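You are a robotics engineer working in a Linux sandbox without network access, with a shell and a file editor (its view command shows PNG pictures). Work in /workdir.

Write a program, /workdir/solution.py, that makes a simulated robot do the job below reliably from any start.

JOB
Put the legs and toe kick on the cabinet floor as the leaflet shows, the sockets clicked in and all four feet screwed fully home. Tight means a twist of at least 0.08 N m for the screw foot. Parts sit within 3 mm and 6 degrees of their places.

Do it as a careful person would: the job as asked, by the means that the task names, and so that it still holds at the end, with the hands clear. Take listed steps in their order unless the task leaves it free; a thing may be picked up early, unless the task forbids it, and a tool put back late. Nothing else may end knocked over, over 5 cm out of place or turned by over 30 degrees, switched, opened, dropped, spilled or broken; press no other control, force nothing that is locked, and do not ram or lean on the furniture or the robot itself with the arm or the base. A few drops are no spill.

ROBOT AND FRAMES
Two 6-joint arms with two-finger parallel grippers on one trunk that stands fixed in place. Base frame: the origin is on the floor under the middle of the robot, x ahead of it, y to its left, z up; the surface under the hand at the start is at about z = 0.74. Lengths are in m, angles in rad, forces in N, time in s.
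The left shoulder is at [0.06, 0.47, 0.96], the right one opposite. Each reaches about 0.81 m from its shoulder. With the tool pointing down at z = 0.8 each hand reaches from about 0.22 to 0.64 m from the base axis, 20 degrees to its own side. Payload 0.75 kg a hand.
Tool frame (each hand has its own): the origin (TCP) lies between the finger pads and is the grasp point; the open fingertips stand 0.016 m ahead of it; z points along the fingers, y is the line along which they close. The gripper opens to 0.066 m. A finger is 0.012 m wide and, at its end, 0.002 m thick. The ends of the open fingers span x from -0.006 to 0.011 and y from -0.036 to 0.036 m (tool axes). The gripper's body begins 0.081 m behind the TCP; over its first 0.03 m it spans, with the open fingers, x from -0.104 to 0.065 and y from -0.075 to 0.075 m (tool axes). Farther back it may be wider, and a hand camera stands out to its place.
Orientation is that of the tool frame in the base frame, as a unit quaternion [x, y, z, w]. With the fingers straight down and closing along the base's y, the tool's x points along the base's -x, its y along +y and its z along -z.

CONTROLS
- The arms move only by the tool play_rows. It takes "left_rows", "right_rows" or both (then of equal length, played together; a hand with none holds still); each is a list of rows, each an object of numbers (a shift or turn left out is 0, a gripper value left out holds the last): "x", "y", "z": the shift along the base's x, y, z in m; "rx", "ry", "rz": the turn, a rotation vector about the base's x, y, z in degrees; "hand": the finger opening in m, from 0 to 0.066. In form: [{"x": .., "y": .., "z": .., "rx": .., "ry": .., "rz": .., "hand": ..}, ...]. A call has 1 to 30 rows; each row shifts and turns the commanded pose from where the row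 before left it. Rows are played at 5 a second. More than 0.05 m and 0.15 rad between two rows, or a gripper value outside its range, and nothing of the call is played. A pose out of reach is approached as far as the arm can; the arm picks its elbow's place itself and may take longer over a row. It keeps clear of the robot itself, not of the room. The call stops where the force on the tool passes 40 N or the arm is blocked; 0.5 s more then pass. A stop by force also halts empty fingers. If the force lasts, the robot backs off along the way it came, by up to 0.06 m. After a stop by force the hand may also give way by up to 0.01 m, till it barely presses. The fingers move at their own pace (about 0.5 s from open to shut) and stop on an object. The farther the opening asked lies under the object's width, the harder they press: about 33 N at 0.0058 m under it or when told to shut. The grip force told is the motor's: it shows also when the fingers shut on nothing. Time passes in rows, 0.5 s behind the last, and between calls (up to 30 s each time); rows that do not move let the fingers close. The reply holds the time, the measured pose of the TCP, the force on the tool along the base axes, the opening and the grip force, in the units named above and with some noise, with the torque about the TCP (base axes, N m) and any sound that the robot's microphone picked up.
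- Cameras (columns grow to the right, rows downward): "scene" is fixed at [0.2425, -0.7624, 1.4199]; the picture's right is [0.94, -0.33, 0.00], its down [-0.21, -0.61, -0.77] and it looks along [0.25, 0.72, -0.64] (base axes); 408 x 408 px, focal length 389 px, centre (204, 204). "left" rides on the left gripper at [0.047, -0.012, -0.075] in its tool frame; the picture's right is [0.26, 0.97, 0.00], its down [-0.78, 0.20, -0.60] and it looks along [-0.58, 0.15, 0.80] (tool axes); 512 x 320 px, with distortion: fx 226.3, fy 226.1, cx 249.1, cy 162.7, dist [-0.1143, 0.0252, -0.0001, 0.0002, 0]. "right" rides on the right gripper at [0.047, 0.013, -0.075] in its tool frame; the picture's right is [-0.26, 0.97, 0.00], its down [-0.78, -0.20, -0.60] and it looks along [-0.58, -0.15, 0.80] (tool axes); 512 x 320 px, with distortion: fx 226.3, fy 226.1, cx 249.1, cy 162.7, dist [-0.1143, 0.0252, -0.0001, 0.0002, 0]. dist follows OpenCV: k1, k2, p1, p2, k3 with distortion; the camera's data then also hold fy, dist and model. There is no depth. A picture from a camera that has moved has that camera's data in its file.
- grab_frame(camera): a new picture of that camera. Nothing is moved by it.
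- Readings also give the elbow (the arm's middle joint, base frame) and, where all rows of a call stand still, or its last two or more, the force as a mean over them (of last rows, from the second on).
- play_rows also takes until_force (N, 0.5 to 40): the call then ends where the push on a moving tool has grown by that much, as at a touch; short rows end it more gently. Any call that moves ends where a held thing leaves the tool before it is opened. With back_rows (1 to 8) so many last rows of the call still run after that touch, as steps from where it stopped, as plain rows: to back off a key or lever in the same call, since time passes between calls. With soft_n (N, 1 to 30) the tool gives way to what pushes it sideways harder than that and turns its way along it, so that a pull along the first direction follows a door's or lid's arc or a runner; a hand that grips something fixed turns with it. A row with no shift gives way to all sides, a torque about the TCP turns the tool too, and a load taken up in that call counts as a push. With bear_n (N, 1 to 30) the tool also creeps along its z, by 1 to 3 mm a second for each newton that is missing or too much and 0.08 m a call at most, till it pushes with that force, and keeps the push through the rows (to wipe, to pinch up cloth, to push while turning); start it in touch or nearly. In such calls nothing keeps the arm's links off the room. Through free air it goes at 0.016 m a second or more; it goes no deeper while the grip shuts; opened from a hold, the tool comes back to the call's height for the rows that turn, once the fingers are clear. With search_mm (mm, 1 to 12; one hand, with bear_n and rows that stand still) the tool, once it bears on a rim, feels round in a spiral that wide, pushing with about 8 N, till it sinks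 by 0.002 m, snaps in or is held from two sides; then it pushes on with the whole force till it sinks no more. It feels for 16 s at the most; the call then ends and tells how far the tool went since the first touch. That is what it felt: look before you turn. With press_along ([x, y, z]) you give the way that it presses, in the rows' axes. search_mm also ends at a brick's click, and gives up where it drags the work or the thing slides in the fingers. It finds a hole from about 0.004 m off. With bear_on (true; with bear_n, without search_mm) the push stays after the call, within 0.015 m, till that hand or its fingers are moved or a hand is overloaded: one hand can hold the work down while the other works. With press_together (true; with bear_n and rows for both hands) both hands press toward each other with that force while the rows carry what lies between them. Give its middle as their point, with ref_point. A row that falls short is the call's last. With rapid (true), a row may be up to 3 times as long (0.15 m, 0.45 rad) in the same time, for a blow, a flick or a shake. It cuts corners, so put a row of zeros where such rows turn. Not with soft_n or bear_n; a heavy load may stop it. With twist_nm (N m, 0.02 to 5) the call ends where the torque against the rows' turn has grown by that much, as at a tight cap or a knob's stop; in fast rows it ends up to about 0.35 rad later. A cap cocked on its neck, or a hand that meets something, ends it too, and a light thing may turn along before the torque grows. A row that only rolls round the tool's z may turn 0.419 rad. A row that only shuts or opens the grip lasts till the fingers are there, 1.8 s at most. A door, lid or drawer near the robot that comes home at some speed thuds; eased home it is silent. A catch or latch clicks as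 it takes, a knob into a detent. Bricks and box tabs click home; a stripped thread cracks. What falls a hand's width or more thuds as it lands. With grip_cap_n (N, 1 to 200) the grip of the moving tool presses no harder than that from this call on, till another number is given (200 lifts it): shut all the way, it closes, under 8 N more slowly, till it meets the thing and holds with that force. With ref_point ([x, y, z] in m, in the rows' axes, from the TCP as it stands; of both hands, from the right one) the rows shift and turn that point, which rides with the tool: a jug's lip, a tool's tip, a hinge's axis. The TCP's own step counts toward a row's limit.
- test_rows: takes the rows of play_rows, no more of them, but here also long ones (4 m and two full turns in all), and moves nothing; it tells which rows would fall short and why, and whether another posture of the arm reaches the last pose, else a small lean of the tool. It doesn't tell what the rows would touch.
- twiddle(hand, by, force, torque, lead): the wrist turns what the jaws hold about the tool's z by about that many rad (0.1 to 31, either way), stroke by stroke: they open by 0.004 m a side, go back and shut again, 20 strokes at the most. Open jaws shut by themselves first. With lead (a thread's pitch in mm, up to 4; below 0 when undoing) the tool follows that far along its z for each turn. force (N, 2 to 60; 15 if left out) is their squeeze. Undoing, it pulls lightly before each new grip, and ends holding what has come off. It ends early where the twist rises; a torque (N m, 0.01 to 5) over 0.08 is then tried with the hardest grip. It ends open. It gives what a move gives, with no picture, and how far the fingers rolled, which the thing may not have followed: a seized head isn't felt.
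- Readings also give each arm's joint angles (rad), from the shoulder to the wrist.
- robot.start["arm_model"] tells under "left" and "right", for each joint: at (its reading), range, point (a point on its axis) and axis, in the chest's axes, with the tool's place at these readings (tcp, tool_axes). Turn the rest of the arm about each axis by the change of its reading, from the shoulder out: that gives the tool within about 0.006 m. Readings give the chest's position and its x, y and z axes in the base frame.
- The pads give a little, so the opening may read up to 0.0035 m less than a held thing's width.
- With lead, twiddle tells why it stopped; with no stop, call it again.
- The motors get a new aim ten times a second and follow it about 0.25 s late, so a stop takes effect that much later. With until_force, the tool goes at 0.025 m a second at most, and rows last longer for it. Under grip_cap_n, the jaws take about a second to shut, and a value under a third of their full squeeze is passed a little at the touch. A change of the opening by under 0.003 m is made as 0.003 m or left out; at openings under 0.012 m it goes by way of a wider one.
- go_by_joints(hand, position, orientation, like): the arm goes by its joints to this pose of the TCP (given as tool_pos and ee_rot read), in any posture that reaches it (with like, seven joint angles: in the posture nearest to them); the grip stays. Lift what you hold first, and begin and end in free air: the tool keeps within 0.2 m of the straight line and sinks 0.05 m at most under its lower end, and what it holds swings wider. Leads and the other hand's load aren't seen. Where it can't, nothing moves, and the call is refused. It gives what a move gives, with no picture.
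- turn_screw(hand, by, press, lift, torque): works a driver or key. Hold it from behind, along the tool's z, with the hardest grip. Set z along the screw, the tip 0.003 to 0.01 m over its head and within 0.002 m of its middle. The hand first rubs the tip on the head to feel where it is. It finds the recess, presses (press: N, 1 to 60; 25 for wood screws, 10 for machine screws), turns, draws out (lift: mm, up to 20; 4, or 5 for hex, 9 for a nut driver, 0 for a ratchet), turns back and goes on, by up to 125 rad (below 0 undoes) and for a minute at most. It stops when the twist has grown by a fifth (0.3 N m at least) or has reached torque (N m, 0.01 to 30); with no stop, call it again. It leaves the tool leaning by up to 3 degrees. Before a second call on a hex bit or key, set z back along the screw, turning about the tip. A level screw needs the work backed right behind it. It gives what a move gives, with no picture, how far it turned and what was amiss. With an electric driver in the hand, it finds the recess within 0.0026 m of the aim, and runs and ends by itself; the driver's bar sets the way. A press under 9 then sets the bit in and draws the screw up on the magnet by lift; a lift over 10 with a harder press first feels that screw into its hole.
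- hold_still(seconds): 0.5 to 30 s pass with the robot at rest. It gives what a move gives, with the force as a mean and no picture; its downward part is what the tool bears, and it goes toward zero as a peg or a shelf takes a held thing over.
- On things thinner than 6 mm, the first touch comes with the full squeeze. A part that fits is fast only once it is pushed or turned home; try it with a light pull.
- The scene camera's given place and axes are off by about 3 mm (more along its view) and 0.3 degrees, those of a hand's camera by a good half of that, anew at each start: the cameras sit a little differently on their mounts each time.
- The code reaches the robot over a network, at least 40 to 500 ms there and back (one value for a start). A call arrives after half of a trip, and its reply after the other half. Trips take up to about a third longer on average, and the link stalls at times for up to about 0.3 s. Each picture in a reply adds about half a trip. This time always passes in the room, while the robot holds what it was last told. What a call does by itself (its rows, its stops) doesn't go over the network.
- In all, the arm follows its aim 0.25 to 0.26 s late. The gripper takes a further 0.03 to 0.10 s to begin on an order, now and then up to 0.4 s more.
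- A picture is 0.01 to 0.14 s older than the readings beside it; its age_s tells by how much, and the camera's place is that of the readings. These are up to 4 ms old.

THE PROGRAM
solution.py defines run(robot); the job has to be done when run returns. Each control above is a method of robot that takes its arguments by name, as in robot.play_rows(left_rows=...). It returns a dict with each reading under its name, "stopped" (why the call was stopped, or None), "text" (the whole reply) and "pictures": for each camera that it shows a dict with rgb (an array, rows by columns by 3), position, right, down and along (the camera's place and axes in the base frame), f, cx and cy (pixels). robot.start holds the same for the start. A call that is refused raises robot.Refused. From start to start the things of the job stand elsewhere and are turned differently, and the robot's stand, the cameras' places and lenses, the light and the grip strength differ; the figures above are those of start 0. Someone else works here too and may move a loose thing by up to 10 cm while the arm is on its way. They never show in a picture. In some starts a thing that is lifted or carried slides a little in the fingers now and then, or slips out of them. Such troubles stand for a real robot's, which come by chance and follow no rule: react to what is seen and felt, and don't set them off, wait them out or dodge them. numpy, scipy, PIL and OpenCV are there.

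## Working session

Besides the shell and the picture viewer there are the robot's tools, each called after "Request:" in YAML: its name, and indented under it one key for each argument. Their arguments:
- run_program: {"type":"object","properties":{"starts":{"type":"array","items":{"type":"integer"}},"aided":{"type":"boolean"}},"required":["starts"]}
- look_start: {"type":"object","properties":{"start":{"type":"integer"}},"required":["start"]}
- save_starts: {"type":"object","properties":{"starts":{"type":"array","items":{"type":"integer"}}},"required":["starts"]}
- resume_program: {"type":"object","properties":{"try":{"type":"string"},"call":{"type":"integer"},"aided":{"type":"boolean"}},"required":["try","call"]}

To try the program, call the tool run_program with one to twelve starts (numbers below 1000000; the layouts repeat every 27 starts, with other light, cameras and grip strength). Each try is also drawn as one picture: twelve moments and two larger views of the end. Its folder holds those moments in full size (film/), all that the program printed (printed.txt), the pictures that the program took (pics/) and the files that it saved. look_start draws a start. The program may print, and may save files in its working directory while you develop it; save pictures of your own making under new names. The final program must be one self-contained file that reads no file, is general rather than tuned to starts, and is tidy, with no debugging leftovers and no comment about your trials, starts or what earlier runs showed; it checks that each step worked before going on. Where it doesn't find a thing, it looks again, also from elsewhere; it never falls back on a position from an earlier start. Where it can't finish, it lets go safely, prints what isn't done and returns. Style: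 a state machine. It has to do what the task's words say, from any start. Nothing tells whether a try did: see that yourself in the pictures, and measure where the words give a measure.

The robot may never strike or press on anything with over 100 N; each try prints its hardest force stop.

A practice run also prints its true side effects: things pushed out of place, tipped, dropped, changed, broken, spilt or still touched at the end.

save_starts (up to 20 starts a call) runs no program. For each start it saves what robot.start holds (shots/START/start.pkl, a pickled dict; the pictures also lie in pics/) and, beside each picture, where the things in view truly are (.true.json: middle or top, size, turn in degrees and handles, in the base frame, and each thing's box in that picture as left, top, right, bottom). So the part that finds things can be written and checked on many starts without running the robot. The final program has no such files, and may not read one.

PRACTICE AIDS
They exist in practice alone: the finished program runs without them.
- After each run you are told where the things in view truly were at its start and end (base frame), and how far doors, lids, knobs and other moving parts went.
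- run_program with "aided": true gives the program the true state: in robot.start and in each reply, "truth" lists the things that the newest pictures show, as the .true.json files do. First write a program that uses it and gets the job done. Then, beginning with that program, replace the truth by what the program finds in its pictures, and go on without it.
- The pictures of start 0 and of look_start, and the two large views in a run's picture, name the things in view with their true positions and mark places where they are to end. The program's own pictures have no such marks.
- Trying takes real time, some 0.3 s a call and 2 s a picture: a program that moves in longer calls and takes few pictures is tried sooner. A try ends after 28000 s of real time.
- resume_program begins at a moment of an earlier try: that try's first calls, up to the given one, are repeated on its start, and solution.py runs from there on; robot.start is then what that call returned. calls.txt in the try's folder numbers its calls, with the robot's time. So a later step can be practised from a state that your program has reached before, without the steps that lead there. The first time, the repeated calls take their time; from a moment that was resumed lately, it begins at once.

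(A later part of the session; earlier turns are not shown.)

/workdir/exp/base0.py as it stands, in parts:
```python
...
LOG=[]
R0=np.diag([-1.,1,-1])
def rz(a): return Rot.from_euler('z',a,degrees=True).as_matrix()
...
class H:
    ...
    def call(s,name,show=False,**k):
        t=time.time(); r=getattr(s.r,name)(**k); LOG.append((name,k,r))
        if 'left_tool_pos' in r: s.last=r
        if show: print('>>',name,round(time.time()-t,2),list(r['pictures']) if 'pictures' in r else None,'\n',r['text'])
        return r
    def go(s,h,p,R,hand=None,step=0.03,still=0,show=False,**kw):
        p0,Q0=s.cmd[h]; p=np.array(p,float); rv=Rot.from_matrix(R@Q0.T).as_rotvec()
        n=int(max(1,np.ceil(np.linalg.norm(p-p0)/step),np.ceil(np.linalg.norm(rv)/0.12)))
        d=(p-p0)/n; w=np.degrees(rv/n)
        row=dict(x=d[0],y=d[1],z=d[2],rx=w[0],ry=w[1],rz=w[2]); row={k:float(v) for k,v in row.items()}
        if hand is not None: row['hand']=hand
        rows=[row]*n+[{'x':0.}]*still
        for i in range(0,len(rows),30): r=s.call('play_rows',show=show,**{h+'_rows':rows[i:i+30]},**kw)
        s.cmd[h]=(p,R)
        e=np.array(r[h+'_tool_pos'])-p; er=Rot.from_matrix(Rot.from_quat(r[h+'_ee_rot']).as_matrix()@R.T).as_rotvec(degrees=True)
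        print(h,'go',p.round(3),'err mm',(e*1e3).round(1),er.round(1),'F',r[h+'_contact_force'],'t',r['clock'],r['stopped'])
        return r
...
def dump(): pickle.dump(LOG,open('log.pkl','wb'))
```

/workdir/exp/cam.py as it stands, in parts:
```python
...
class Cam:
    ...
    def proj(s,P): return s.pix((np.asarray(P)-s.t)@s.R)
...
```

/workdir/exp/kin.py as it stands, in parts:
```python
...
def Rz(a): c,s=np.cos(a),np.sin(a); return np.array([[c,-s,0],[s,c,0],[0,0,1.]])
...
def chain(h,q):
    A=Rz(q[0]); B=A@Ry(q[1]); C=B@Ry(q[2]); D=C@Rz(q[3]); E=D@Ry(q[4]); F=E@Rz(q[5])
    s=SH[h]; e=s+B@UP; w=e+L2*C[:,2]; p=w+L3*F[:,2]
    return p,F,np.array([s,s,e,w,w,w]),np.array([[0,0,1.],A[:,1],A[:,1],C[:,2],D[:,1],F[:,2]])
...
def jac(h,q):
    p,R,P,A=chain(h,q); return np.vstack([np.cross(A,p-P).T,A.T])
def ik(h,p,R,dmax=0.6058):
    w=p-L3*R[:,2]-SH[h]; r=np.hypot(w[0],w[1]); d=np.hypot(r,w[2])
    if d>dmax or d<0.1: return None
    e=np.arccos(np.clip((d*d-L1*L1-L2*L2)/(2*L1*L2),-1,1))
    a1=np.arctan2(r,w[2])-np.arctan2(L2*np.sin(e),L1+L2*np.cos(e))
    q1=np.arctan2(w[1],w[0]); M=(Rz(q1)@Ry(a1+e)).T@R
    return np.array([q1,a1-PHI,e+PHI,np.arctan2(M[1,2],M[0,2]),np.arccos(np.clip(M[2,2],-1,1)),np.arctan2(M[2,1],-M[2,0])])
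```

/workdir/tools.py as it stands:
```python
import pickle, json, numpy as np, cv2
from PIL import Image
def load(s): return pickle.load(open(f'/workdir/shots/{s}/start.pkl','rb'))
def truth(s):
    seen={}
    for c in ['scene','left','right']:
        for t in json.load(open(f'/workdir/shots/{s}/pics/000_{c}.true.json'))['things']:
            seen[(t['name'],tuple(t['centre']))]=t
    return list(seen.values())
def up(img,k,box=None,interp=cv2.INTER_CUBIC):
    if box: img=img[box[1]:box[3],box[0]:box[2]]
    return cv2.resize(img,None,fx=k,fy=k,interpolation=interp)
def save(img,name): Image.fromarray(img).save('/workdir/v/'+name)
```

View /workdir/v/a.png

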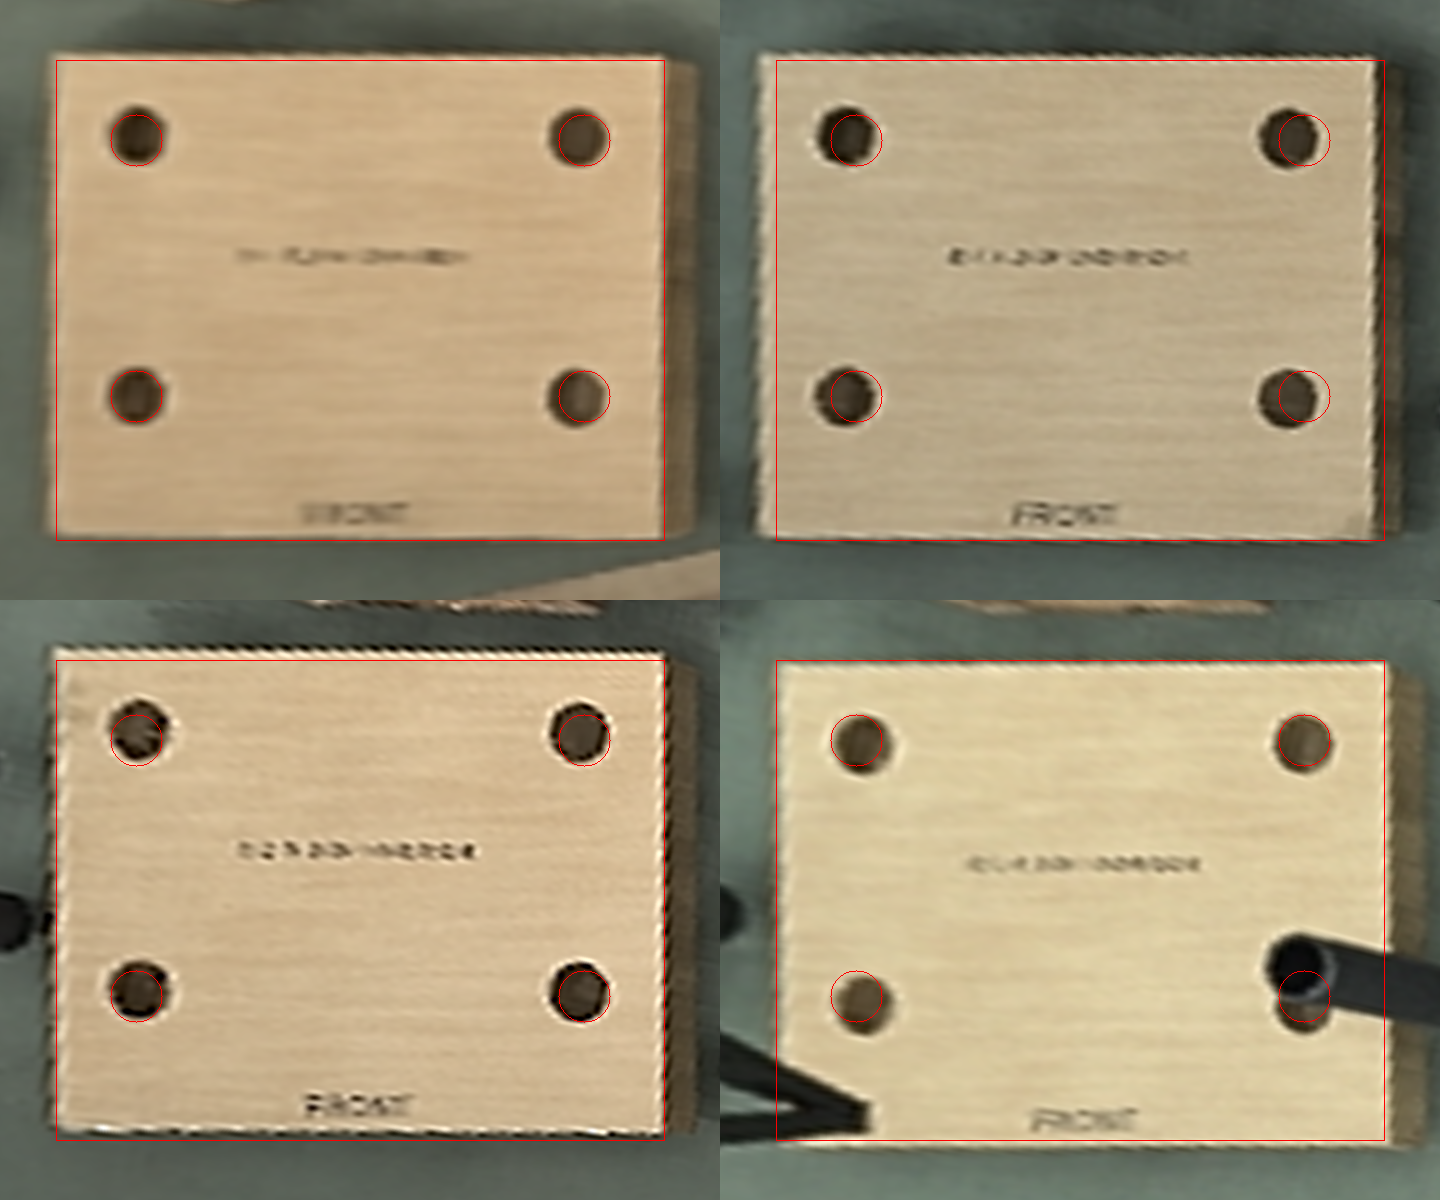

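```bash
cd /workdir; cat > exp/ff.py <<'E'
from tools import *
from exp.cam import *
from exp.kin import *
from scipy.ndimage import map_coordinates
def finger_masks():
    M={}
    for a in('left','right'):
        ims=[]
        for s in range(40):
            g=load(s)['pictures'][a]['rgb'].astype(float).max(2); ims.append(g/np.percentile(g,60))
        m=(np.percentile(ims,75,axis=0)<0.72).astype(np.uint8); M[a]=cv2.dilate(m,np.ones((11,11)))
    return M
HOLES=np.array([[-.11,-.05],[.11,-.05],[-.11,.08],[.11,.08]])
def floor_pts(rh=0.0145,hx=.152,hy=.12,H=HOLES):
    P=[];N=[];K=[]
    for sg in(-1,1):
        for x in np.arange(-.146,.147,.004): P.append([x,sg*hy,0]);N.append([0,sg,0]);K.append(4+(sg>0))
        for y in np.arange(-.114,.115,.004): P.append([sg*hx,y,0]);N.append([sg,0,0]);K.append(6+(sg>0))
    for i,h in enumerate(H):
        for a in np.arange(32)*np.pi/16: u=np.array([np.cos(a),np.sin(a),0]);P.append(np.r_[h,0]+rh*u);N.append(-u);K.append(i)
    return np.array(P),np.array(N,float),np.array(K)
def fit(cam,mask,P,N,ranges=(30,24,16,10,6,3,3,2)):
    img=cam.rgb.astype(np.float32); g=cv2.GaussianBlur(img[...,0],(0,0),0.8); w=cv2.GaussianBlur(img[...,0]-img[...,2],(0,0),1.5)
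    wood=(w>0.5*np.percentile(w,97))&(g>0.7*np.percentile(g,97)); wood=cv2.morphologyEx(wood.astype(np.uint8),cv2.MORPH_CLOSE,np.ones((5,5))).astype(np.float32)
    wood=cv2.GaussianBlur(wood,(0,0),1)
    for rg in ranges:
        C=(P-cam.t)@cam.R; uv=cam.pix(C); T=np.cross([0,0,1],N); d=cam.proj(P+T*1e-4)-uv; n=np.c_[d[:,1],-d[:,0]]; n/=np.linalg.norm(n,axis=1)[:,None]+1e-12
        n*=np.sign(((cam.proj(P+N*1e-4)-uv)*n).sum(1))[:,None]
        ts=np.arange(-rg-1,rg+1.1,.5); S=uv[:,None]+ts[None,:,None]*n[:,None]
        smp=lambda im,c: map_coordinates(im,[S[...,1],S[...,0]],order=1,cval=c)
        pr=smp(wood if rg>5 else g,0); bad=smp(mask.astype(np.float32),1)>0
        G=pr[:,:-2]-pr[:,2:]; G[bad[:,:-2]|bad[:,2:]]=0
        k=np.clip(np.argmax(G*np.exp(-.5*(ts[1:-1]/rg)**2),1),1,G.shape[1]-2); i=np.arange(len(P)); a,b,c=G[i,k-1],G[i,k],G[i,k+1]
        off=ts[1:-1][k]+.25*(a-c)/np.minimum(a-2*b+c,-1e-6); ok=(b>(0.15 if rg>5 else 6))&(C[:,2]>.03)&(b>=a)&(b>=c)&(a>0)&(c>0)&((C[:,:2]**2).sum(1)<3*C[:,2]**2)
        if ok.sum()<30: return None
        E=uv+off[:,None]*n
        for it in range(4):
            C=(P-cam.t)@cam.R; u0=cam.pix(C); r=((E-u0)*n).sum(1); J=[]
            for j in range(6):
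                e=np.eye(3)[j%3]*1e-5; Q=(P-cam.t-e) if j<3 else (P-cam.t)-np.cross(e,P-cam.t)
                J.append(((cam.pix(Q@cam.R)-u0)*n).sum(1)/1e-5)
            J=np.array(J).T; sc=max(.3,rg/4 if rg>3 else 0); W=ok/(1+(r/sc)**2)/sc**2
            A=J.T@(J*W[:,None]); x=np.linalg.solve(A+np.diag([1/.004**2]*3+[1/.05**2]*3)*(1 if rg>5 else .01),J.T@(W*r))
            cam.t=cam.t+x[:3]; cam.R=Rot.from_rotvec(x[3:]).as_matrix()@cam.R
    return dict(A=A,r=r,ok=ok,E=E,n=n,P=P)
if __name__=='__main__':
    import sys
    M=finger_masks(); pickle.dump(M,open('exp/masks.pkl','wb')); out={}; ims=[]
    for s in(0,7,9):
        L=pickle.load(open(f'runs/005_start{s}/log.pkl','rb')); f=[t for t in L[0][2]['truth'] if t['name']=='cabinet floor'][0]
        P,N,K=floor_pts(); Rf=Rz(np.radians(f['yaw'])); P=P@Rf.T+[*f['centre'][:2],.758]; N=N@Rf.T; out[s]=[]
        for i,e in enumerate(L):
            if e[0]!='cmd': continue
            a=e[1]; pic=L[i+2][2]['pictures'][a]; r=L[i+1][2]; c0=Cam(pic); c=Cam(pic); res=fit(c,M[a],P,N)
            if res is None: continue
            good=res['ok']&(np.abs(res['r'])<1)
            p=np.array(r[a+'_tool_pos']); dR=c.R@c0.R.T; pt=c.t+dR@(p-c0.t); sd=np.sqrt(np.diag(np.linalg.inv(res['A'])))
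            out[s].append(dict(a=a,pic=pic,r=r,cam=c,res=res,K=K,cmd=e[2],q=ik(a,p,Rot.from_quat(r[a+'_ee_rot']).as_matrix()),dp=pt-p,dr=Rot.from_matrix(dR).as_rotvec(),frac=good.sum()/res['ok'].sum(),ng=good.sum(),sd=sd))
            o=out[s][-1]
            if s==0:
                if len(ims)%3==0 or 1: print(s,a,np.round(o['q'],1),'dp',np.round(o['dp']*1e3,1),'dr',np.round(np.degrees(o['dr']),2),good.sum(),round(o['frac'],2),np.round(res['r'][good].std(),2))
                im=pic['rgb'].copy()
                for u in c.proj(P): cv2.circle(im,tuple(np.round(u).astype(int).tolist()),1,(255,0,0),-1) if np.abs(u).max()<1e4 else 0
                ims.append(im)
    pickle.dump(out,open('exp/cal.pkl','wb'))
    save(np.vstack([np.hstack(ims[i*18:i*18+3]) for i in range(4)]),'a.png')
E
python3 exp/ff.py
```

```text
0 left [-0.9  0.4  1.5 -0.   1.3 -0. ] dp [ 0.5 -5.7 -0.4] dr [-0.82 -2.32  3.15] 215 1.0 0.18
0 left [-1.   0.5  1.2  0.   1.5 -1.5] dp [ 0.3 -5.3  0.3] dr [-0.81 -2.23  3.34] 220 1.0 0.17
0 left [-0.6  0.9  0.6 -0.2  1.9  1.4] dp [-0.8 -5.4 -2.5] dr [ 1.06 -2.34  3.88] 287 1.0 0.2
0 left [-1.   0.9  0.6 -0.   1.7  1.1] dp [-2.  -8.7 -0.4] dr [-0.74 -2.15  3.71] 153 1.0 0.2
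0 left [-1.   0.1  1.9  0.2  0.7 -0.6] dp [-2.7 -7.6  3.8] dr [-2.44 -0.61  2.12] 257 1.0 0.2
0 left [-1.   0.5  1.2  0.   1.5 -2. ] dp [-0.1 -3.9 -0.2] dr [-1.07 -2.16  3.41] 135 1.0 0.12
0 left [-1.   0.6  1.1  0.   1.2 -0.7] dp [-0.7 -6.1  1.8] dr [-1.63 -1.61  3.01] 176 0.98 0.2
0 left [-1.1  0.5  0.9  0.   1.7 -1.2] dp [ 0.5 -7.  -0.3] dr [-1.01 -2.29  3.67] 260 1.0 0.18
0 left [ 0.1  0.4  1.4 -0.7  1.6  2.9] dp [-2.9 -1.9 -5.1] dr [2.7  1.49 3.29] 321 1.0 0.15
0 left [-0.9  0.4  1.1 -0.   1.6  1.5] dp [-0.8 -6.3 -0.8] dr [-0.75 -2.12  3.64] 203 1.0 0.15
0 left [-0.7  0.7  0.7 -0.3  1.8  1.3] dp [-0.3 -6.9 -2. ] dr [ 0.64 -1.47  4.18] 188 1.0 0.14
0 left [-1.   0.4  1.3  0.   1.4 -1.5] dp [-0.1 -4.4 -0.3] dr [-0.85 -2.38  3.2 ] 212 1.0 0.19
0 left [-0.9  0.6  1.  -0.   1.5  0.3] dp [ 0.1 -7.3  0.1] dr [-0.83 -2.15  3.49] 220 1.0 0.18
0 left [-0.7  0.8  0.8 -0.2  1.6 -0.7] dp [ 0.4 -4.2 -2. ] dr [ 0.76 -2.07  3.86] 204 1.0 0.24
0 left [-1.   0.5  1.1  0.3  1.5 -0.4] dp [-0.5 -7.9  0.8] dr [-1.72 -2.9   2.76] 196 1.0 0.21
0 left [-0.9  0.5  1.2  0.2  1.3  0. ] dp [ 0.2 -7.6  1.7] dr [-1.83 -2.46  2.57] 178 0.99 0.19
0 left [-1.2  0.4  1.5  0.5  1.   2.7] dp [-5.3 -7.9  2.4] dr [-2.84 -0.83  1.73] 206 1.0 0.19
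0 left [-0.8  0.8  0.8 -0.   1.7  1.8] dp [-1.2 -6.6 -0.3] dr [-0.46 -2.17  3.57] 200 1.0 0.19
0 left [-0.2  0.1  1.7 -0.5  1.4  0.4] dp [ 1.2 -1.2 -2.9] dr [ 1.59 -0.01  3.87] 234 1.0 0.13
0 left [-0.9  0.2  1.7  0.2  0.7  1.7] dp [-4.2 -8.3  3.4] dr [-2.24 -0.65  1.98] 218 1.0 0.2
0 left [-0.7  0.6  0.7 -0.   1.8  2.6] dp [-1.1 -5.5 -0.1] dr [-0.04 -2.18  3.77] 251 1.0 0.16
0 left [-0.5  0.3  1.6 -0.4  1.   2.7] dp [-1.2 -2.4 -0.2] dr [-0.05 -0.31  3.3 ] 263 1.0 0.17
0 left [-1.   0.7  0.9 -0.   1.6  1.7] dp [-0.9 -8.4  0.4] dr [-0.38 -1.94  3.36] 182 1.0 0.2
0 left [-0.7  0.8  0.8 -0.2  1.8 -0.2] dp [ 1.1 -4.5 -2.8] dr [ 0.58 -2.37  3.86] 181 1.0 0.21
0 left [-0.7  0.6  1.  -0.   1.6  1.9] dp [-0.4 -5.4 -0.7] dr [-0.03 -2.23  3.39] 252 1.0 0.21
0 left [-0.9  0.6  0.8 -0.   1.7 -0. ] dp [-0.2 -6.8 -0.3] dr [-0.8  -2.4   3.75] 236 1.0 0.19
0 left [-0.9  0.1  2.   0.3  0.6  2. ] dp [-6.  -7.   1.6] dr [-2.75 -0.67  1.72] 181 1.0 0.18
0 left [-0.6  0.1  1.9 -0.6  0.8  2.1] dp [-1.3 -1.5 -0.8] dr [ 0.09 -0.21  3.2 ] 226 1.0 0.14
0 left [-0.9  0.7  0.8  0.   1.7 -0.5] dp [-0.1 -5.3 -0.3] dr [-0.9  -2.55  3.54] 176 1.0 0.2
0 left [-0.2  0.1  1.7 -0.8  1.4 -0.6] dp [-0.5 -0.5 -5.8] dr [2.31 1.   3.58] 277 1.0 0.13
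0 left [-1.   0.6  0.7  0.   1.8 -1.7] dp [ 0.8 -7.   0.1] dr [-0.57 -2.19  3.86] 207 1.0 0.16
0 left [-0.6  0.5  1.3 -0.3  1.5  1.4] dp [-0.2 -4.  -2.2] dr [ 0.85 -1.66  3.7 ] 268 1.0 0.21
0 left [-0.6  0.3  1.4 -0.3  1.4  1.1] dp [-0.1 -4.8 -1.2] dr [ 0.44 -1.45  3.83] 280 1.0 0.19
0 left [-1.   0.6  1.  -0.   1.6  0.5] dp [-0.  -6.7 -0.2] dr [-0.96 -2.14  3.59] 226 1.0 0.17
0 left [-0.9  0.7  0.9  0.   1.6 -0.9] dp [ 0.8 -6.   0. ] dr [-0.61 -2.39  3.56] 202 1.0 0.19
0 left [-1.   0.5  1.   0.   1.7 -1.4] dp [ 0.5 -5.  -0.2] dr [-0.75 -2.44  3.56] 226 1.0 0.17
0 right [0.7 0.1 2.  0.8 0.5 2.8] dp [-1.1  2.4 -3.5] dr [-1.25 -0.92  3.12] 233 1.0 0.21
0 right [0.9 0.6 1.  0.3 1.4 0.4] dp [ 2.1 -5.2 -3.2] dr [-1.12  0.21  3.12] 234 1.0 0.16
0 right [ 0.9  0.8  0.7  0.   1.7 -0.9] dp [ 2.7 -3.9 -2.4] dr [-1.65  0.5   2.69] 230 1.0 0.18
0 right [0.9 0.7 1.  0.2 1.4 1.7] dp [ 0.5 -4.7 -3.1] dr [-1.1   0.24  3.06] 222 1.0 0.19
0 right [ 1.   0.8  0.7 -0.2  1.5  0.5] dp [ 3.  -4.9 -2.4] dr [-2.54  0.55  2.22] 181 1.0 0.2
0 right [ 0.9  0.4  1.3  0.   0.9 -1.7] dp [ 2.5 -1.5 -4. ] dr [-2.42 -0.6   2.51] 211 1.0 0.18
0 right [0.4 0.5 1.2 0.8 1.6 0.5] dp [-1.4 -1.1 -3.3] dr [ 0.06 -0.44  3.15] 281 1.0 0.16
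0 right [ 0.9  0.5  1.2  0.2  1.2 -0.6] dp [ 3.  -5.1 -3.3] dr [-1.42  0.    3.06] 170 1.0 0.17
0 right [ 0.4  0.2  1.5  0.5  1.3 -2.2] dp [-0.2  0.8 -3.4] dr [-0.99 -0.29  3.05] 327 1.0 0.17
0 right [ 0.8  0.8  0.7  0.   1.6 -1.3] dp [ 1.8 -3.3 -2. ] dr [-1.64  0.38  2.73] 238 1.0 0.21
0 right [ 0.9  0.8  0.7  0.   1.8 -1.4] dp [ 2.6 -3.6 -2.2] dr [-1.58  0.5   2.67] 234 1.0 0.16
0 right [0.9 0.8 0.6 0.  1.7 0.6] dp [ 1.9 -5.5 -2.5] dr [-1.68  0.57  2.65] 225 1.0 0.19
0 right [ 1.1  0.5  1.2 -0.2  1.3 -2. ] dp [ 3.4 -2.9 -2.1] dr [-2.32  0.    2.5 ] 164 1.0 0.2
0 right [ 1.2  0.8  0.6 -0.5  1.7 -1. ] dp [ 4.3 -4.4 -1.4] dr [-2.72  0.38  1.64] 283 1.0 0.19
0 right [ 1.   0.7  0.8  0.   1.7 -1.4] dp [ 2.6 -3.1 -2.3] dr [-1.65  0.37  2.66] 220 1.0 0.15
0 right [ 0.4  0.3  1.6  0.8  1.3 -0.2] dp [-1.6 -0.6 -3.8] dr [-0.21 -0.82  3.25] 278 1.0 0.16
0 right [ 1.2  0.4  1.2 -0.4  1.3 -1.9] dp [ 4.2 -3.8 -3. ] dr [-2.62 -0.44  1.91] 239 1.0 0.18
0 right [ 1.   0.8  0.8  0.   1.6 -0. ] dp [ 3.6 -5.4 -2.3] dr [-1.81  0.42  2.76] 264 1.0 0.19
0 right [ 0.6  0.6  1.1  0.3  1.4 -1.6] dp [ 0.8 -1.8 -2.8] dr [-1.06  0.19  3.07] 240 1.0 0.18
0 right [ 1.3  0.6  1.1 -0.4  1.1 -2.9] dp [ 4.6 -3.9 -2.6] dr [-2.45 -0.39  2.05] 177 1.0 0.18
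0 right [ 0.9  0.8  0.7  0.   1.6 -1.8] dp [ 1.6 -3.  -2.2] dr [-1.59  0.31  2.65] 185 1.0 0.19
0 right [ 1.1  0.5  1.  -0.2  1.5 -0.6] dp [ 3.9 -5.4 -2.9] dr [-2.19  0.03  2.38] 233 1.0 0.16
0 right [ 1.   0.6  1.2  0.   1.4 -1. ] dp [ 4.  -3.8 -1.7] dr [-1.74  0.57  2.86] 232 1.0 0.21
0 right [ 0.8  0.6  1.   0.2  1.3 -1.2] dp [ 1.3 -3.5 -3.3] dr [-1.51 -0.24  2.95] 202 1.0 0.18
0 right [ 0.5  0.6  0.8  0.4  1.5 -2.2] dp [ 0.5 -0.1 -5.1] dr [-1.28 -0.36  2.8 ] 280 1.0 0.14
0 right [ 1.   0.5  1.  -0.1  1.4 -0.3] dp [ 3.8 -5.8 -3.5] dr [-2.1   0.1   2.58] 176 1.0 0.14
0 right [ 1.   0.5  0.9 -0.2  1.6  0. ] dp [ 5.2 -6.1 -2.5] dr [-2.16  0.7   2.42] 203 1.0 0.13
0 right [1.  0.7 0.8 0.  1.6 0.2] dp [ 2.8 -5.6 -2.2] dr [-1.69  0.55  2.76] 231 1.0 0.19
0 right [ 1.1  0.8  0.8  0.   1.6 -0.6] dp [ 4.8 -5.6 -1.5] dr [-1.76  0.5   2.76] 175 1.0 0.16
0 right [ 1.   0.8  0.6 -0.2  1.8 -1. ] dp [ 2.7 -3.9 -1.8] dr [-2.23  0.7   2.16] 292 1.0 0.16
0 right [ 1.2  0.6  1.1 -0.3  1.1  2.1] dp [ 4.3 -4.5 -4. ] dr [-2.69 -0.48  2.06] 239 1.0 0.19
0 right [ 1.1  0.8  0.6  0.   1.7 -0. ] dp [ 3.8 -5.2 -2.2] dr [-1.82  0.42  2.66] 286 1.0 0.19
0 right [ 0.4  0.7  0.9  0.5  1.6 -0.4] dp [-0.3 -2.  -3.4] dr [-0.47 -0.03  3.2 ] 245 1.0 0.16
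0 right [ 1.1  0.5  0.9 -0.2  1.8 -0.2] dp [ 4.6 -4.8 -1.2] dr [-2.18  0.88  2.21] 308 1.0 0.13
0 right [ 1.1  0.9  0.5  0.   1.7 -0.4] dp [ 4.4 -6.4 -1.7] dr [-1.7   0.54  2.67] 172 1.0 0.18
```

View /workdir/v/a.png

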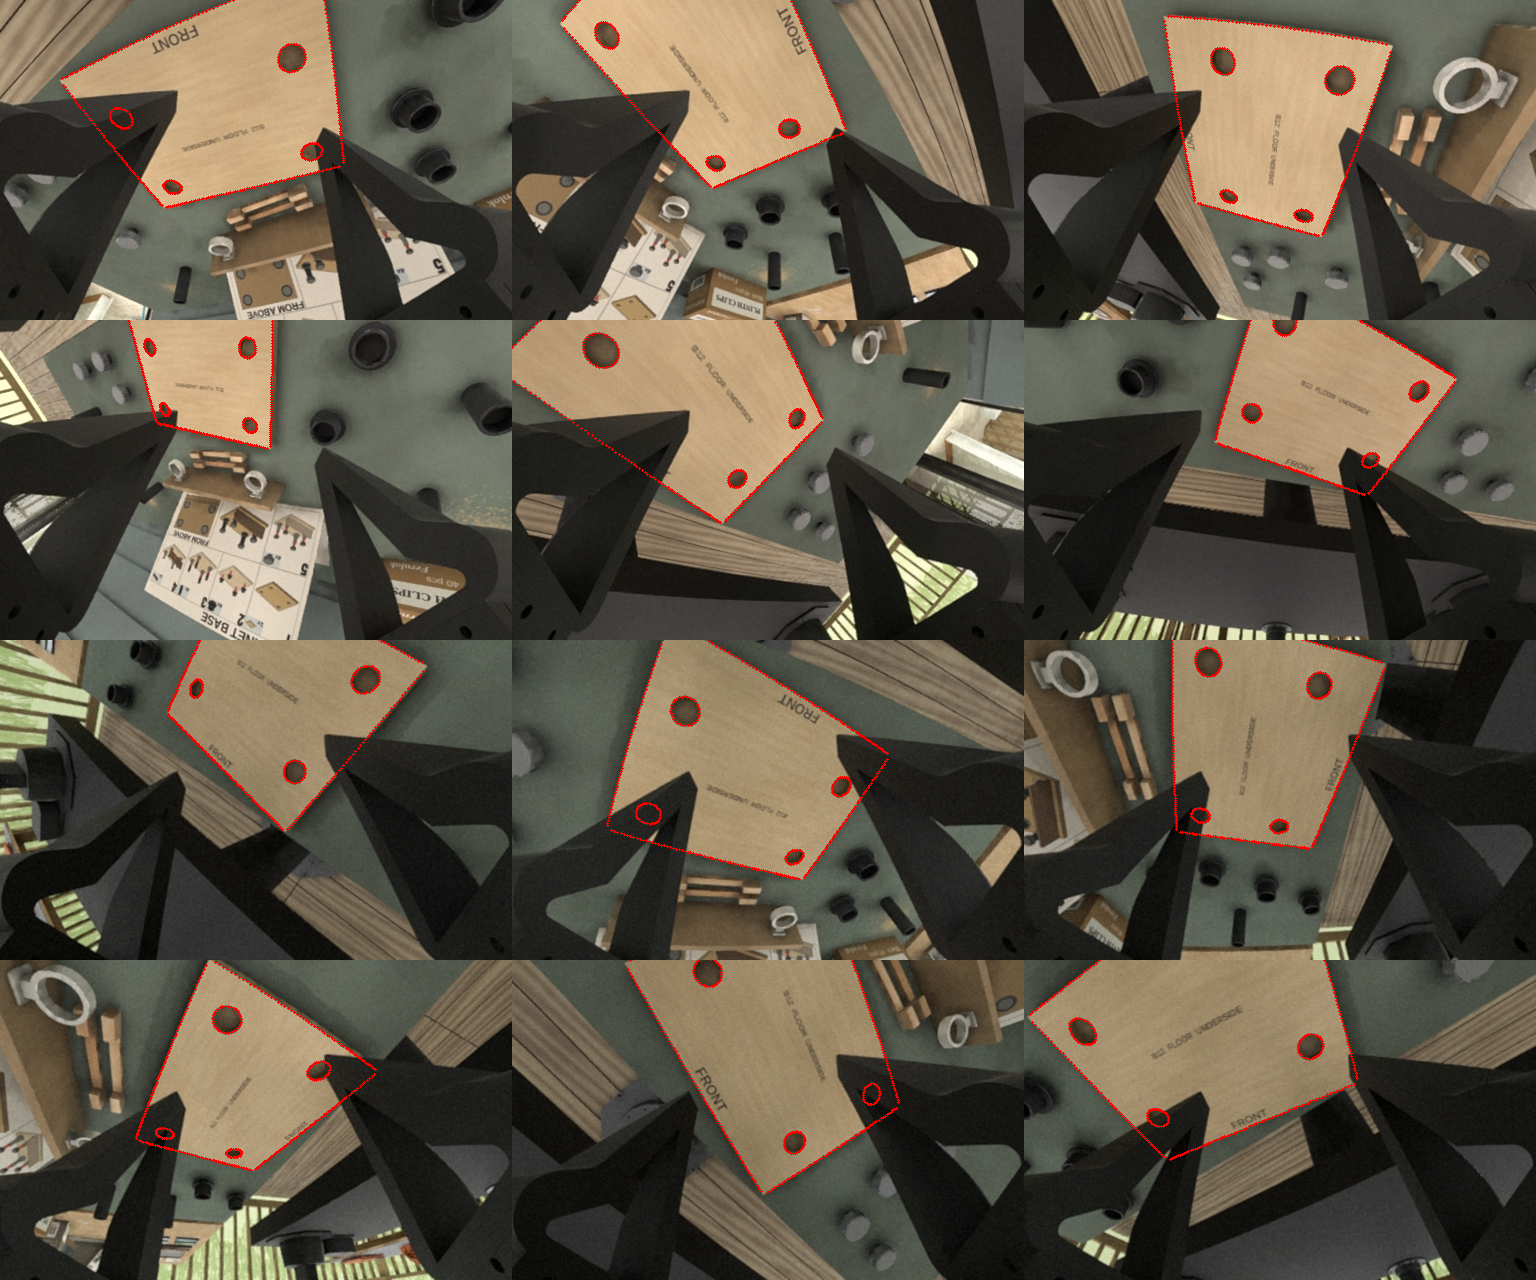

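```bash
cd /workdir; cat > exp/a3.py <<'E'
from tools import *
from exp.kin import *
import exp.cam
np.set_printoptions(precision=2,suppress=True,linewidth=190)
D=pickle.load(open('exp/cal.pkl','rb'))
def grav(a,q):
    p,R,P,A=chain(a,q); s,e,w=P[0],P[2],P[3]
    ms=[(0.8,(s+e)/2,1),(0.75,(e+w)/2,2),(0.9,w+0.06*R[:,2],4)]
    t=np.zeros(6)
    for m,c,k in ms:
        for j in range(k+1): t[j]+=A[j]@np.cross(c-P[j],[0,0,-9.81*m])
    return t
def basis(a,q,o,kinds):
    p,R,P,A=chain(a,q); J=jac(a,q); t=grav(a,q); B={}
    B['off']=J; B['sag']=(J*t)[:,1:5]
    B['toolp']=np.vstack([R,0*R]); B['toolr']=np.vstack([0*R,R])[:,:2]
    B['base']=np.vstack([np.eye(3),np.zeros((3,3))])
    B['baser']=np.vstack([np.cross(np.eye(3),p-P[0]).T,np.eye(3)])[:,:2]
    B['len']=np.vstack([np.c_[(P[2]-P[0])/L1,(P[3]-P[2])/L2],np.zeros((3,2))])
    B['gain']=J*(q-[0,.5,1.1,0,1.5,0]); B['sgn']=J*o['sg']; B['ssag']=(J*np.tanh(t/0.05))[:,3:5]
    B['lag']=J*o['lag']
    B['j6']=np.c_[J[:,5]*np.sin(q[5]),J[:,5]*np.cos(q[5]),J[:,4]*np.sin(q[5]),J[:,4]*np.cos(q[5]),J[:,3]*np.sin(q[5]),J[:,3]*np.cos(q[5])]
    return np.hstack([B[k] for k in kinds])
for kinds in (['off'],['off','base'],['off','sag','base'],['off','sag','base','toolp','toolr'],['off','sag','base','toolp','toolr','baser','len'],['off','sag','base','toolp','toolr','sgn'],['off','sag','base','toolp','toolr','gain'],['off','sag','base','toolp','toolr','ssag'],['off','sag','base','toolp','toolr','j6']):
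  print(kinds)
  for s in D:
    for a in('left','right'):
        O=[o for o in D[s] if o['a']==a]
        for i,o in enumerate(O): o['sg']=np.sign(o['q']-O[i-1]['q']); o['lag']=o['q']-ik(a,*o['cmd'])
        O=[o for o in O[1:] if o['frac']>.9 and o['sd'][:3].max()<0.001]
        w=np.array([1,1,1,.25,.25,.25])
        X=np.vstack([basis(a,o['q'],o,kinds)*w[:,None] for o in O]); y=np.hstack([np.r_[o['dp'],o['dr']]*w for o in O])
        k=np.linalg.solve(X.T@X+1e-5*np.eye(X.shape[1]),X.T@y); r=((y-X@k).reshape(-1,6)/w)
        print(' ',s,a[0],len(O),'res',r[:,:3].std(0)*1e3,np.degrees(r[:,3:].std(0)),'k',np.round(k*1e3).astype(int))
E
python3 exp/a3.py
```

```text
['off']
  0 l 35 res [1.23 1.18 0.54] [0.18 0.17 0.08] k [-17 -10  17  23 -41 -77]
  0 r 33 res [1.   1.59 0.67] [0.14 0.2  0.11] k [ -4  16 -20 -11  31 -51]
  7 l 33 res [1.47 1.41 1.45] [0.37 0.23 0.16] k [ 20   1 -10 -34  32  37]
  7 r 34 res [0.91 1.08 1.01] [0.27 0.29 0.11] k [ -5  14 -17  -5  35 -41]
  9 l 33 res [1.3  1.18 0.78] [0.12 0.17 0.06] k [-12  -4   3  26 -10   7]
  9 r 35 res [1.29 1.16 0.92] [0.13 0.17 0.12] k [-19 -11  10  60 -15  25]
['off', 'base']
  0 l 35 res [0.97 0.96 0.41] [0.15 0.15 0.09] k [ -7  -5  10  23 -40 -68  -5  -2   1]
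  0 r 33 res [0.69 1.02 0.38] [0.1  0.19 0.06] k [  5  -4   5 -11  27 -43   7   1  -3]
  7 l 33 res [1.08 0.9  1.08] [0.11 0.13 0.07] k [ -3  -8  -3 -29  29  14  11   6  -2]
  7 r 34 res [0.87 0.98 0.35] [0.26 0.29 0.11] k [ -2   1  -3  -5  33 -38   4   1  -1]
  9 l 33 res [1.31 1.18 0.76] [0.12 0.14 0.06] k [-9 -5  4 25 -9 10 -1 -1  0]
  9 r 35 res [0.99 0.96 0.78] [0.1  0.16 0.08] k [-16  -2  -3  60 -12  29  -1  -3   0]
['off', 'sag', 'base']
  0 l 35 res [0.94 0.95 0.35] [0.16 0.15 0.08] k [ -7  -8  38  23 -39 -68   0  -7   3   0  -4  -2   0]
  0 r 33 res [0.67 1.   0.35] [0.1  0.18 0.05] k [  5 -11   3 -11  27 -43   1   1   0 -17   7   1  -3]
  7 l 33 res [0.97 0.82 1.05] [0.1  0.14 0.08] k [ -2  -6  30 -30  30  16   0  -9   1  -7  11   6  -2]
  7 r 34 res [0.89 1.01 0.36] [0.25 0.28 0.1 ] k [ -2   3  -7  -5  31 -38   0   2   3 -21   4   1  -1]
  9 l 33 res [1.25 1.15 0.7 ] [0.12 0.13 0.06] k [ -8   0   5  24  -8  11  -1  -1   9 -10  -1  -2   0]
  9 r 35 res [1.04 0.9  0.72] [0.11 0.16 0.08] k [-17   3   8  60 -12  28   0  -3   2  -5  -2  -3   0]
['off', 'sag', 'base', 'toolp', 'toolr']
  0 l 35 res [0.43 0.6  0.27] [0.13 0.08 0.06] k [ -7  -3  21  23 -38 -68   0  -4   6  -2  -5  -2   1  -1   0   0   0  -3]
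  0 r 33 res [0.47 0.56 0.38] [0.08 0.11 0.04] k [  3  -5   6  -9  26 -45   0   0   2   1   5   1  -1   0  -1   2   1   3]
  7 l 33 res [0.49 0.44 0.77] [0.06 0.08 0.06] k [ -2  -3   8 -32  27  18   0  -3   3  -6  10   6  -1   2   0  -1   0   2]
  7 r 34 res [0.73 0.81 0.34] [0.14 0.13 0.08] k [ -5   2  -4  -6  33 -40   0   0   0 -12   2   2  -1   0  -1   0  -4  -4]
  9 l 33 res [0.55 0.44 0.48] [0.08 0.12 0.05] k [-7 -4  4 25 -8 11  0 -1  8  0 -1 -3  0  2 -1  0  2  0]
  9 r 35 res [0.65 0.35 0.59] [0.07 0.13 0.07] k [-15  -2  15  59 -11  30   0  -5   2  -4   0  -3  -1   0   1  -1  -2  -2]
['off', 'sag', 'base', 'toolp', 'toolr', 'baser', 'len']
  0 l 35 res [0.42 0.61 0.26] [0.13 0.08 0.06] k [ -7  -7  20  24 -38 -68   0  -3   1   0  -5  -2   1  -1   0   0   0  -3   1   2  -1   0]
  0 r 33 res [0.42 0.48 0.23] [0.08 0.1  0.03] k [  2  -4  -6 -10  26 -45   0   2  -5  -7   7   4  -1   0  -1  -1   1   3  -3   4  -2  -2]
  7 l 33 res [0.33 0.3  0.39] [0.06 0.07 0.03] k [  1  -3  -7 -28  26  21   0   0   1  -1   9   2  -1   2   0  -3  -1   3  -2   8  -1  -2]
  7 r 34 res [0.7  0.79 0.28] [0.14 0.13 0.08] k [ -5  -2  -6 -10  33 -40   0   1  -2  -9   2   3  -1   0  -1   0  -4  -4   1   5   0   0]
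  9 l 33 res [0.53 0.41 0.31] [0.08 0.11 0.05] k [-6 -8 -2 28 -8 12  0  1  0  1 -2 -4  0  2 -1 -1  2  0  2  6 -1  0]
  9 r 35 res [0.58 0.37 0.25] [0.07 0.12 0.03] k [-16   0  -6  55 -13  29   0   1   1  -2  -1  -2   0   1   1  -1  -1  -1   5   3   0   0]
['off', 'sag', 'base', 'toolp', 'toolr', 'sgn']
  0 l 35 res [0.43 0.6  0.27] [0.13 0.08 0.06] k [ -7  -4  21  23 -38 -68   0  -4   6  -2  -5  -2   1  -1   0   0   0  -3   0   0   0   0   0   0]
  0 r 33 res [0.45 0.53 0.32] [0.09 0.11 0.04] k [  3  -4  -1  -9  25 -45   0   2   2   0   5   1  -1   0  -1   1   1   3   0   0  -1   0   0   0]
  7 l 33 res [0.46 0.44 0.67] [0.06 0.09 0.06] k [ -2  -4  19 -33  27  18   0  -6   4  -4  10   5  -1   2   0  -1  -1   2   0   0  -1   0   0   0]
  7 r 34 res [0.73 0.81 0.3 ] [0.14 0.14 0.08] k [ -5   1  -8  -6  32 -41   0   1   0 -10   2   2  -1   0  -1   0  -4  -4   0   0   0   0   0   0]
  9 l 33 res [0.55 0.44 0.47] [0.08 0.12 0.05] k [-7 -4  5 25 -8 11  0 -1  7  1 -1 -3  0  2 -1  0  2  0  0  0  0  0  0  0]
  9 r 35 res [0.62 0.37 0.58] [0.07 0.13 0.06] k [-15  -1  15  59 -11  30   0  -5   1  -5   0  -3  -1   0   1  -1  -2  -2   0   0   0   0  -1   0]
['off', 'sag', 'base', 'toolp', 'toolr', 'gain']
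  0 l 35 res [0.41 0.61 0.26] [0.13 0.08 0.06] k [ -7   3  21  23 -39 -68  -1  -4   6   2  -5  -2   1  -1   0   0   0  -3  -1   2   0   0   1   0]
  0 r 33 res [0.41 0.5  0.24] [0.09 0.11 0.04] k [  6 -14  15  -9  22 -45   2  -2  -4  -6   5   1  -1   0  -1   0   1   3  -4 -13  -8  -3  -4   0]
  7 l 33 res [0.47 0.36 0.68] [0.06 0.09 0.06] k [ -4  16  11 -33  24  19  -3  -3  15 -15  10   5  -2   2   0  -2   0   2  -3   7  -7   5  -6   0]
  7 r 34 res [0.74 0.8  0.36] [0.14 0.13 0.08] k [ -5 -16   4  -6  33 -40   2  -2 -13  -2   2   2  -1   0  -1   1  -4  -4   0 -12   1  -7   3   0]
  9 l 33 res [0.54 0.43 0.48] [0.08 0.11 0.05] k [-7 -6 13 25 -9 11  0 -2  8  1 -1 -3 -1  2 -1 -1  2  0  0 -3 -2  0 -1  0]
  9 r 35 res [0.61 0.37 0.55] [0.07 0.13 0.06] k [-13  10  10  60 -14  29  -2  -3   8 -13  -1  -3  -1   1   1  -2  -2  -1  -3   4  -3   3  -4   0]
['off', 'sag', 'base', 'toolp', 'toolr', 'ssag']
  0 l 35 res [0.43 0.59 0.27] [0.13 0.08 0.06] k [ -7  -3  21  23 -38 -68   0  -4   3  -4  -5  -2   1  -1   0   0   0  -3   1   0]
  0 r 33 res [0.47 0.55 0.38] [0.09 0.11 0.04] k [  3  -5   6  -9  26 -45   0   0   1  -2   5   1  -1   0  -1   2   1   3   0   0]
  7 l 33 res [0.49 0.44 0.77] [0.06 0.08 0.06] k [ -2  -3   8 -32  27  18   0  -3   7  -8  10   6  -1   2   0  -1   0   2  -1   1]
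  7 r 34 res [0.73 0.81 0.34] [0.14 0.13 0.08] k [ -5   3  -2  -6  33 -40   0   0  -7 -20   2   2  -1   0  -1   0  -5  -4   1   1]
  9 l 33 res [0.55 0.44 0.47] [0.08 0.11 0.05] k [-7 -4  4 25 -8 11  0  0  9 -2 -1 -3  0  2 -1  0  2  0  0  0]
  9 r 35 res [0.65 0.35 0.58] [0.07 0.12 0.07] k [-15  -2  15  59 -11  30   0  -5   4  -6   0  -3  -1   0   1  -1  -2  -1  -1   0]
['off', 'sag', 'base', 'toolp', 'toolr', 'j6']
  0 l 35 res [0.43 0.6  0.27] [0.13 0.08 0.06] k [ -7  -3  21  23 -38 -68   0  -4   6  -2  -5  -2   1  -2   0   0   1  -5   0   0  -1   2   2   2]
  0 r 33 res [0.46 0.54 0.38] [0.09 0.11 0.04] k [  3  -5   5  -9  26 -45   0   0   2   2   5   1  -1   0  -1   2   1   2   0   0  -1   2   1   0]
  7 l 33 res [0.45 0.42 0.78] [0.07 0.08 0.05] k [ -1  -3  10 -34  28  19   0  -4   5  -7  10   5  -1   1   0  -1   1   0  -2  -1  -2   2   4   2]
  7 r 34 res [0.74 0.82 0.34] [0.14 0.13 0.08] k [ -5   3  -4  -6  32 -40   0   0   0 -12   2   2  -1   0  -1   0  -4  -6   0   0  -1   1   2   0]
  9 l 33 res [0.54 0.44 0.48] [0.08 0.11 0.05] k [-7 -3  5 25 -8 11  0 -1  7 -1 -1 -3  0  1 -1  0  3 -2  0  0 -1  1  2  1]
  9 r 35 res [0.64 0.35 0.58] [0.07 0.13 0.06] k [-15  -1  15  59 -12  30   0  -5   1  -5   0  -3  -1   1   2  -1  -4   0   0   0   3  -2  -2  -2]
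```

```bash
cd /workdir; sed -i "s/^        print(h,'go'/        if show: print(h,'go'/" exp/base0.py; cat > exp/e3.py <<'E'
def run(robot):
    h=H(robot); a='left'
    def note(tag): LOG.append(('note',tag,(h.cmd[a],h.last)))
    try:
        h.go('right',[0.25,-0.5,1.05],R0)
        p=np.array([0.44,0.13,0.86]); R=rz(-40)@R0
        h.go(a,p,R); note('arrive')
        for t in (.5,.5,1,2,4,8): h.call('hold_still',seconds=t); note('hold%g'%t)
        for ax in range(3):
            for sg,n in((1,6),(-1,10),(1,4)):
                for i in range(n):
                    p=p+np.eye(3)[ax]*sg*(.003 if ax==2 else .0015); h.go(a,p,R); note('step%d %+d'%(ax,sg))
        for k in range(3):
            h.go(a,p+[0,0,.06],R,step=.03); note('up'); h.go(a,p,R,step=[.03,.01,.004][k],still=2); note('down')
        h.go(a,p+[-.1,0.1,0],R); note('side'); h.go(a,p,R,still=10); note('back still')
    finally: dump()
E
cat exp/base0.py exp/kin.py exp/e3.py > solution.py; cat > exp/a4.py <<'E'
import sys
from tools import *
from exp.kin import *
np.set_printoptions(precision=1,suppress=True,linewidth=190)
L=pickle.load(open(sys.argv[1]+'/log.pkl','rb')); a='left'; b=None
for e in L:
    if e[0]=='note':
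        (p,R),r=e[2]; pm=np.array(r[a+'_tool_pos']); Rm=Rot.from_quat(r[a+'_ee_rot']).as_matrix()
        if b is None: b=p
        f=lambda v:' '.join('%6.1f'%x for x in v)
        print('%-9s'%e[1],'cmd',f((p-b)*1e3),'| got',f((pm-b)*1e3),'| dq',f((ik(a,pm,Rm)-ik(a,p,R))*1e3),'| F',f(r[a+'_contact_force']))
E
```

```text
(no output)
```

Request:
run_program:
  starts: [0]

```text
start 0: the program ran to its end; ended at 114 s after 76 calls; force stops 0; side effects: none; picture: runs/006_start0/film.png
truly, at the start (base frame, m): cabinet floor middle [0.408, 0.037, 0.749], turned -101.0 degrees; cabinet leg middle [0.629, 0.429, 0.782], turned -72.0 degrees; cabinet leg middle [0.47, 0.452, 0.782], turned -34.0 degrees; cabinet leg middle [0.721, -0.28, 0.782], turned -111.0 degrees; cabinet leg middle [0.453, -0.429, 0.782], turned 62.0 degrees; toe kick middle [0.617, 0.027, 0.781], turned 88.0 degrees; leg socket middle [0.403, 0.329, 0.76], turned 139.0 degrees; leg socket middle [0.627, 0.292, 0.76], turned 30.0 degrees; leg socket middle [0.302, 0.388, 0.76], turned -102.0 degrees; leg socket middle [0.511, 0.27, 0.76], turned -166.0 degrees; screw foot middle [0.532, -0.268, 0.757], turned -169.0 degrees; screw foot middle [0.332, -0.361, 0.757], turned -41.0 degrees; screw foot middle [0.413, -0.222, 0.757], turned -118.0 degrees; screw foot middle [0.329, -0.244, 0.757], turned -93.0 degrees
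truly, at the end (base frame, m): cabinet floor middle [0.408, 0.037, 0.749], turned -101.0 degrees; cabinet leg middle [0.629, 0.429, 0.782], turned -72.0 degrees; cabinet leg middle [0.47, 0.452, 0.782], turned -34.0 degrees; cabinet leg middle [0.721, -0.28, 0.782], turned -111.0 degrees; cabinet leg middle [0.453, -0.429, 0.782], turned 62.0 degrees; toe kick middle [0.617, 0.027, 0.781], turned 88.0 degrees; leg socket middle [0.403, 0.329, 0.76], turned 139.0 degrees; leg socket middle [0.627, 0.292, 0.76], turned 30.0 degrees; leg socket middle [0.302, 0.388, 0.76], turned -102.0 degrees; leg socket middle [0.511, 0.27, 0.76], turned -166.0 degrees; screw foot middle [0.532, -0.268, 0.757], turned -169.0 degrees; screw foot middle [0.332, -0.361, 0.757], turned -41.0 degrees; screw foot middle [0.413, -0.222, 0.757], turned -118.0 degrees; screw foot middle [0.329, -0.244, 0.757], turned -93.0 degrees; leaflet middle [0.802, 0.056, 0.873], turned -87.0 degrees
```

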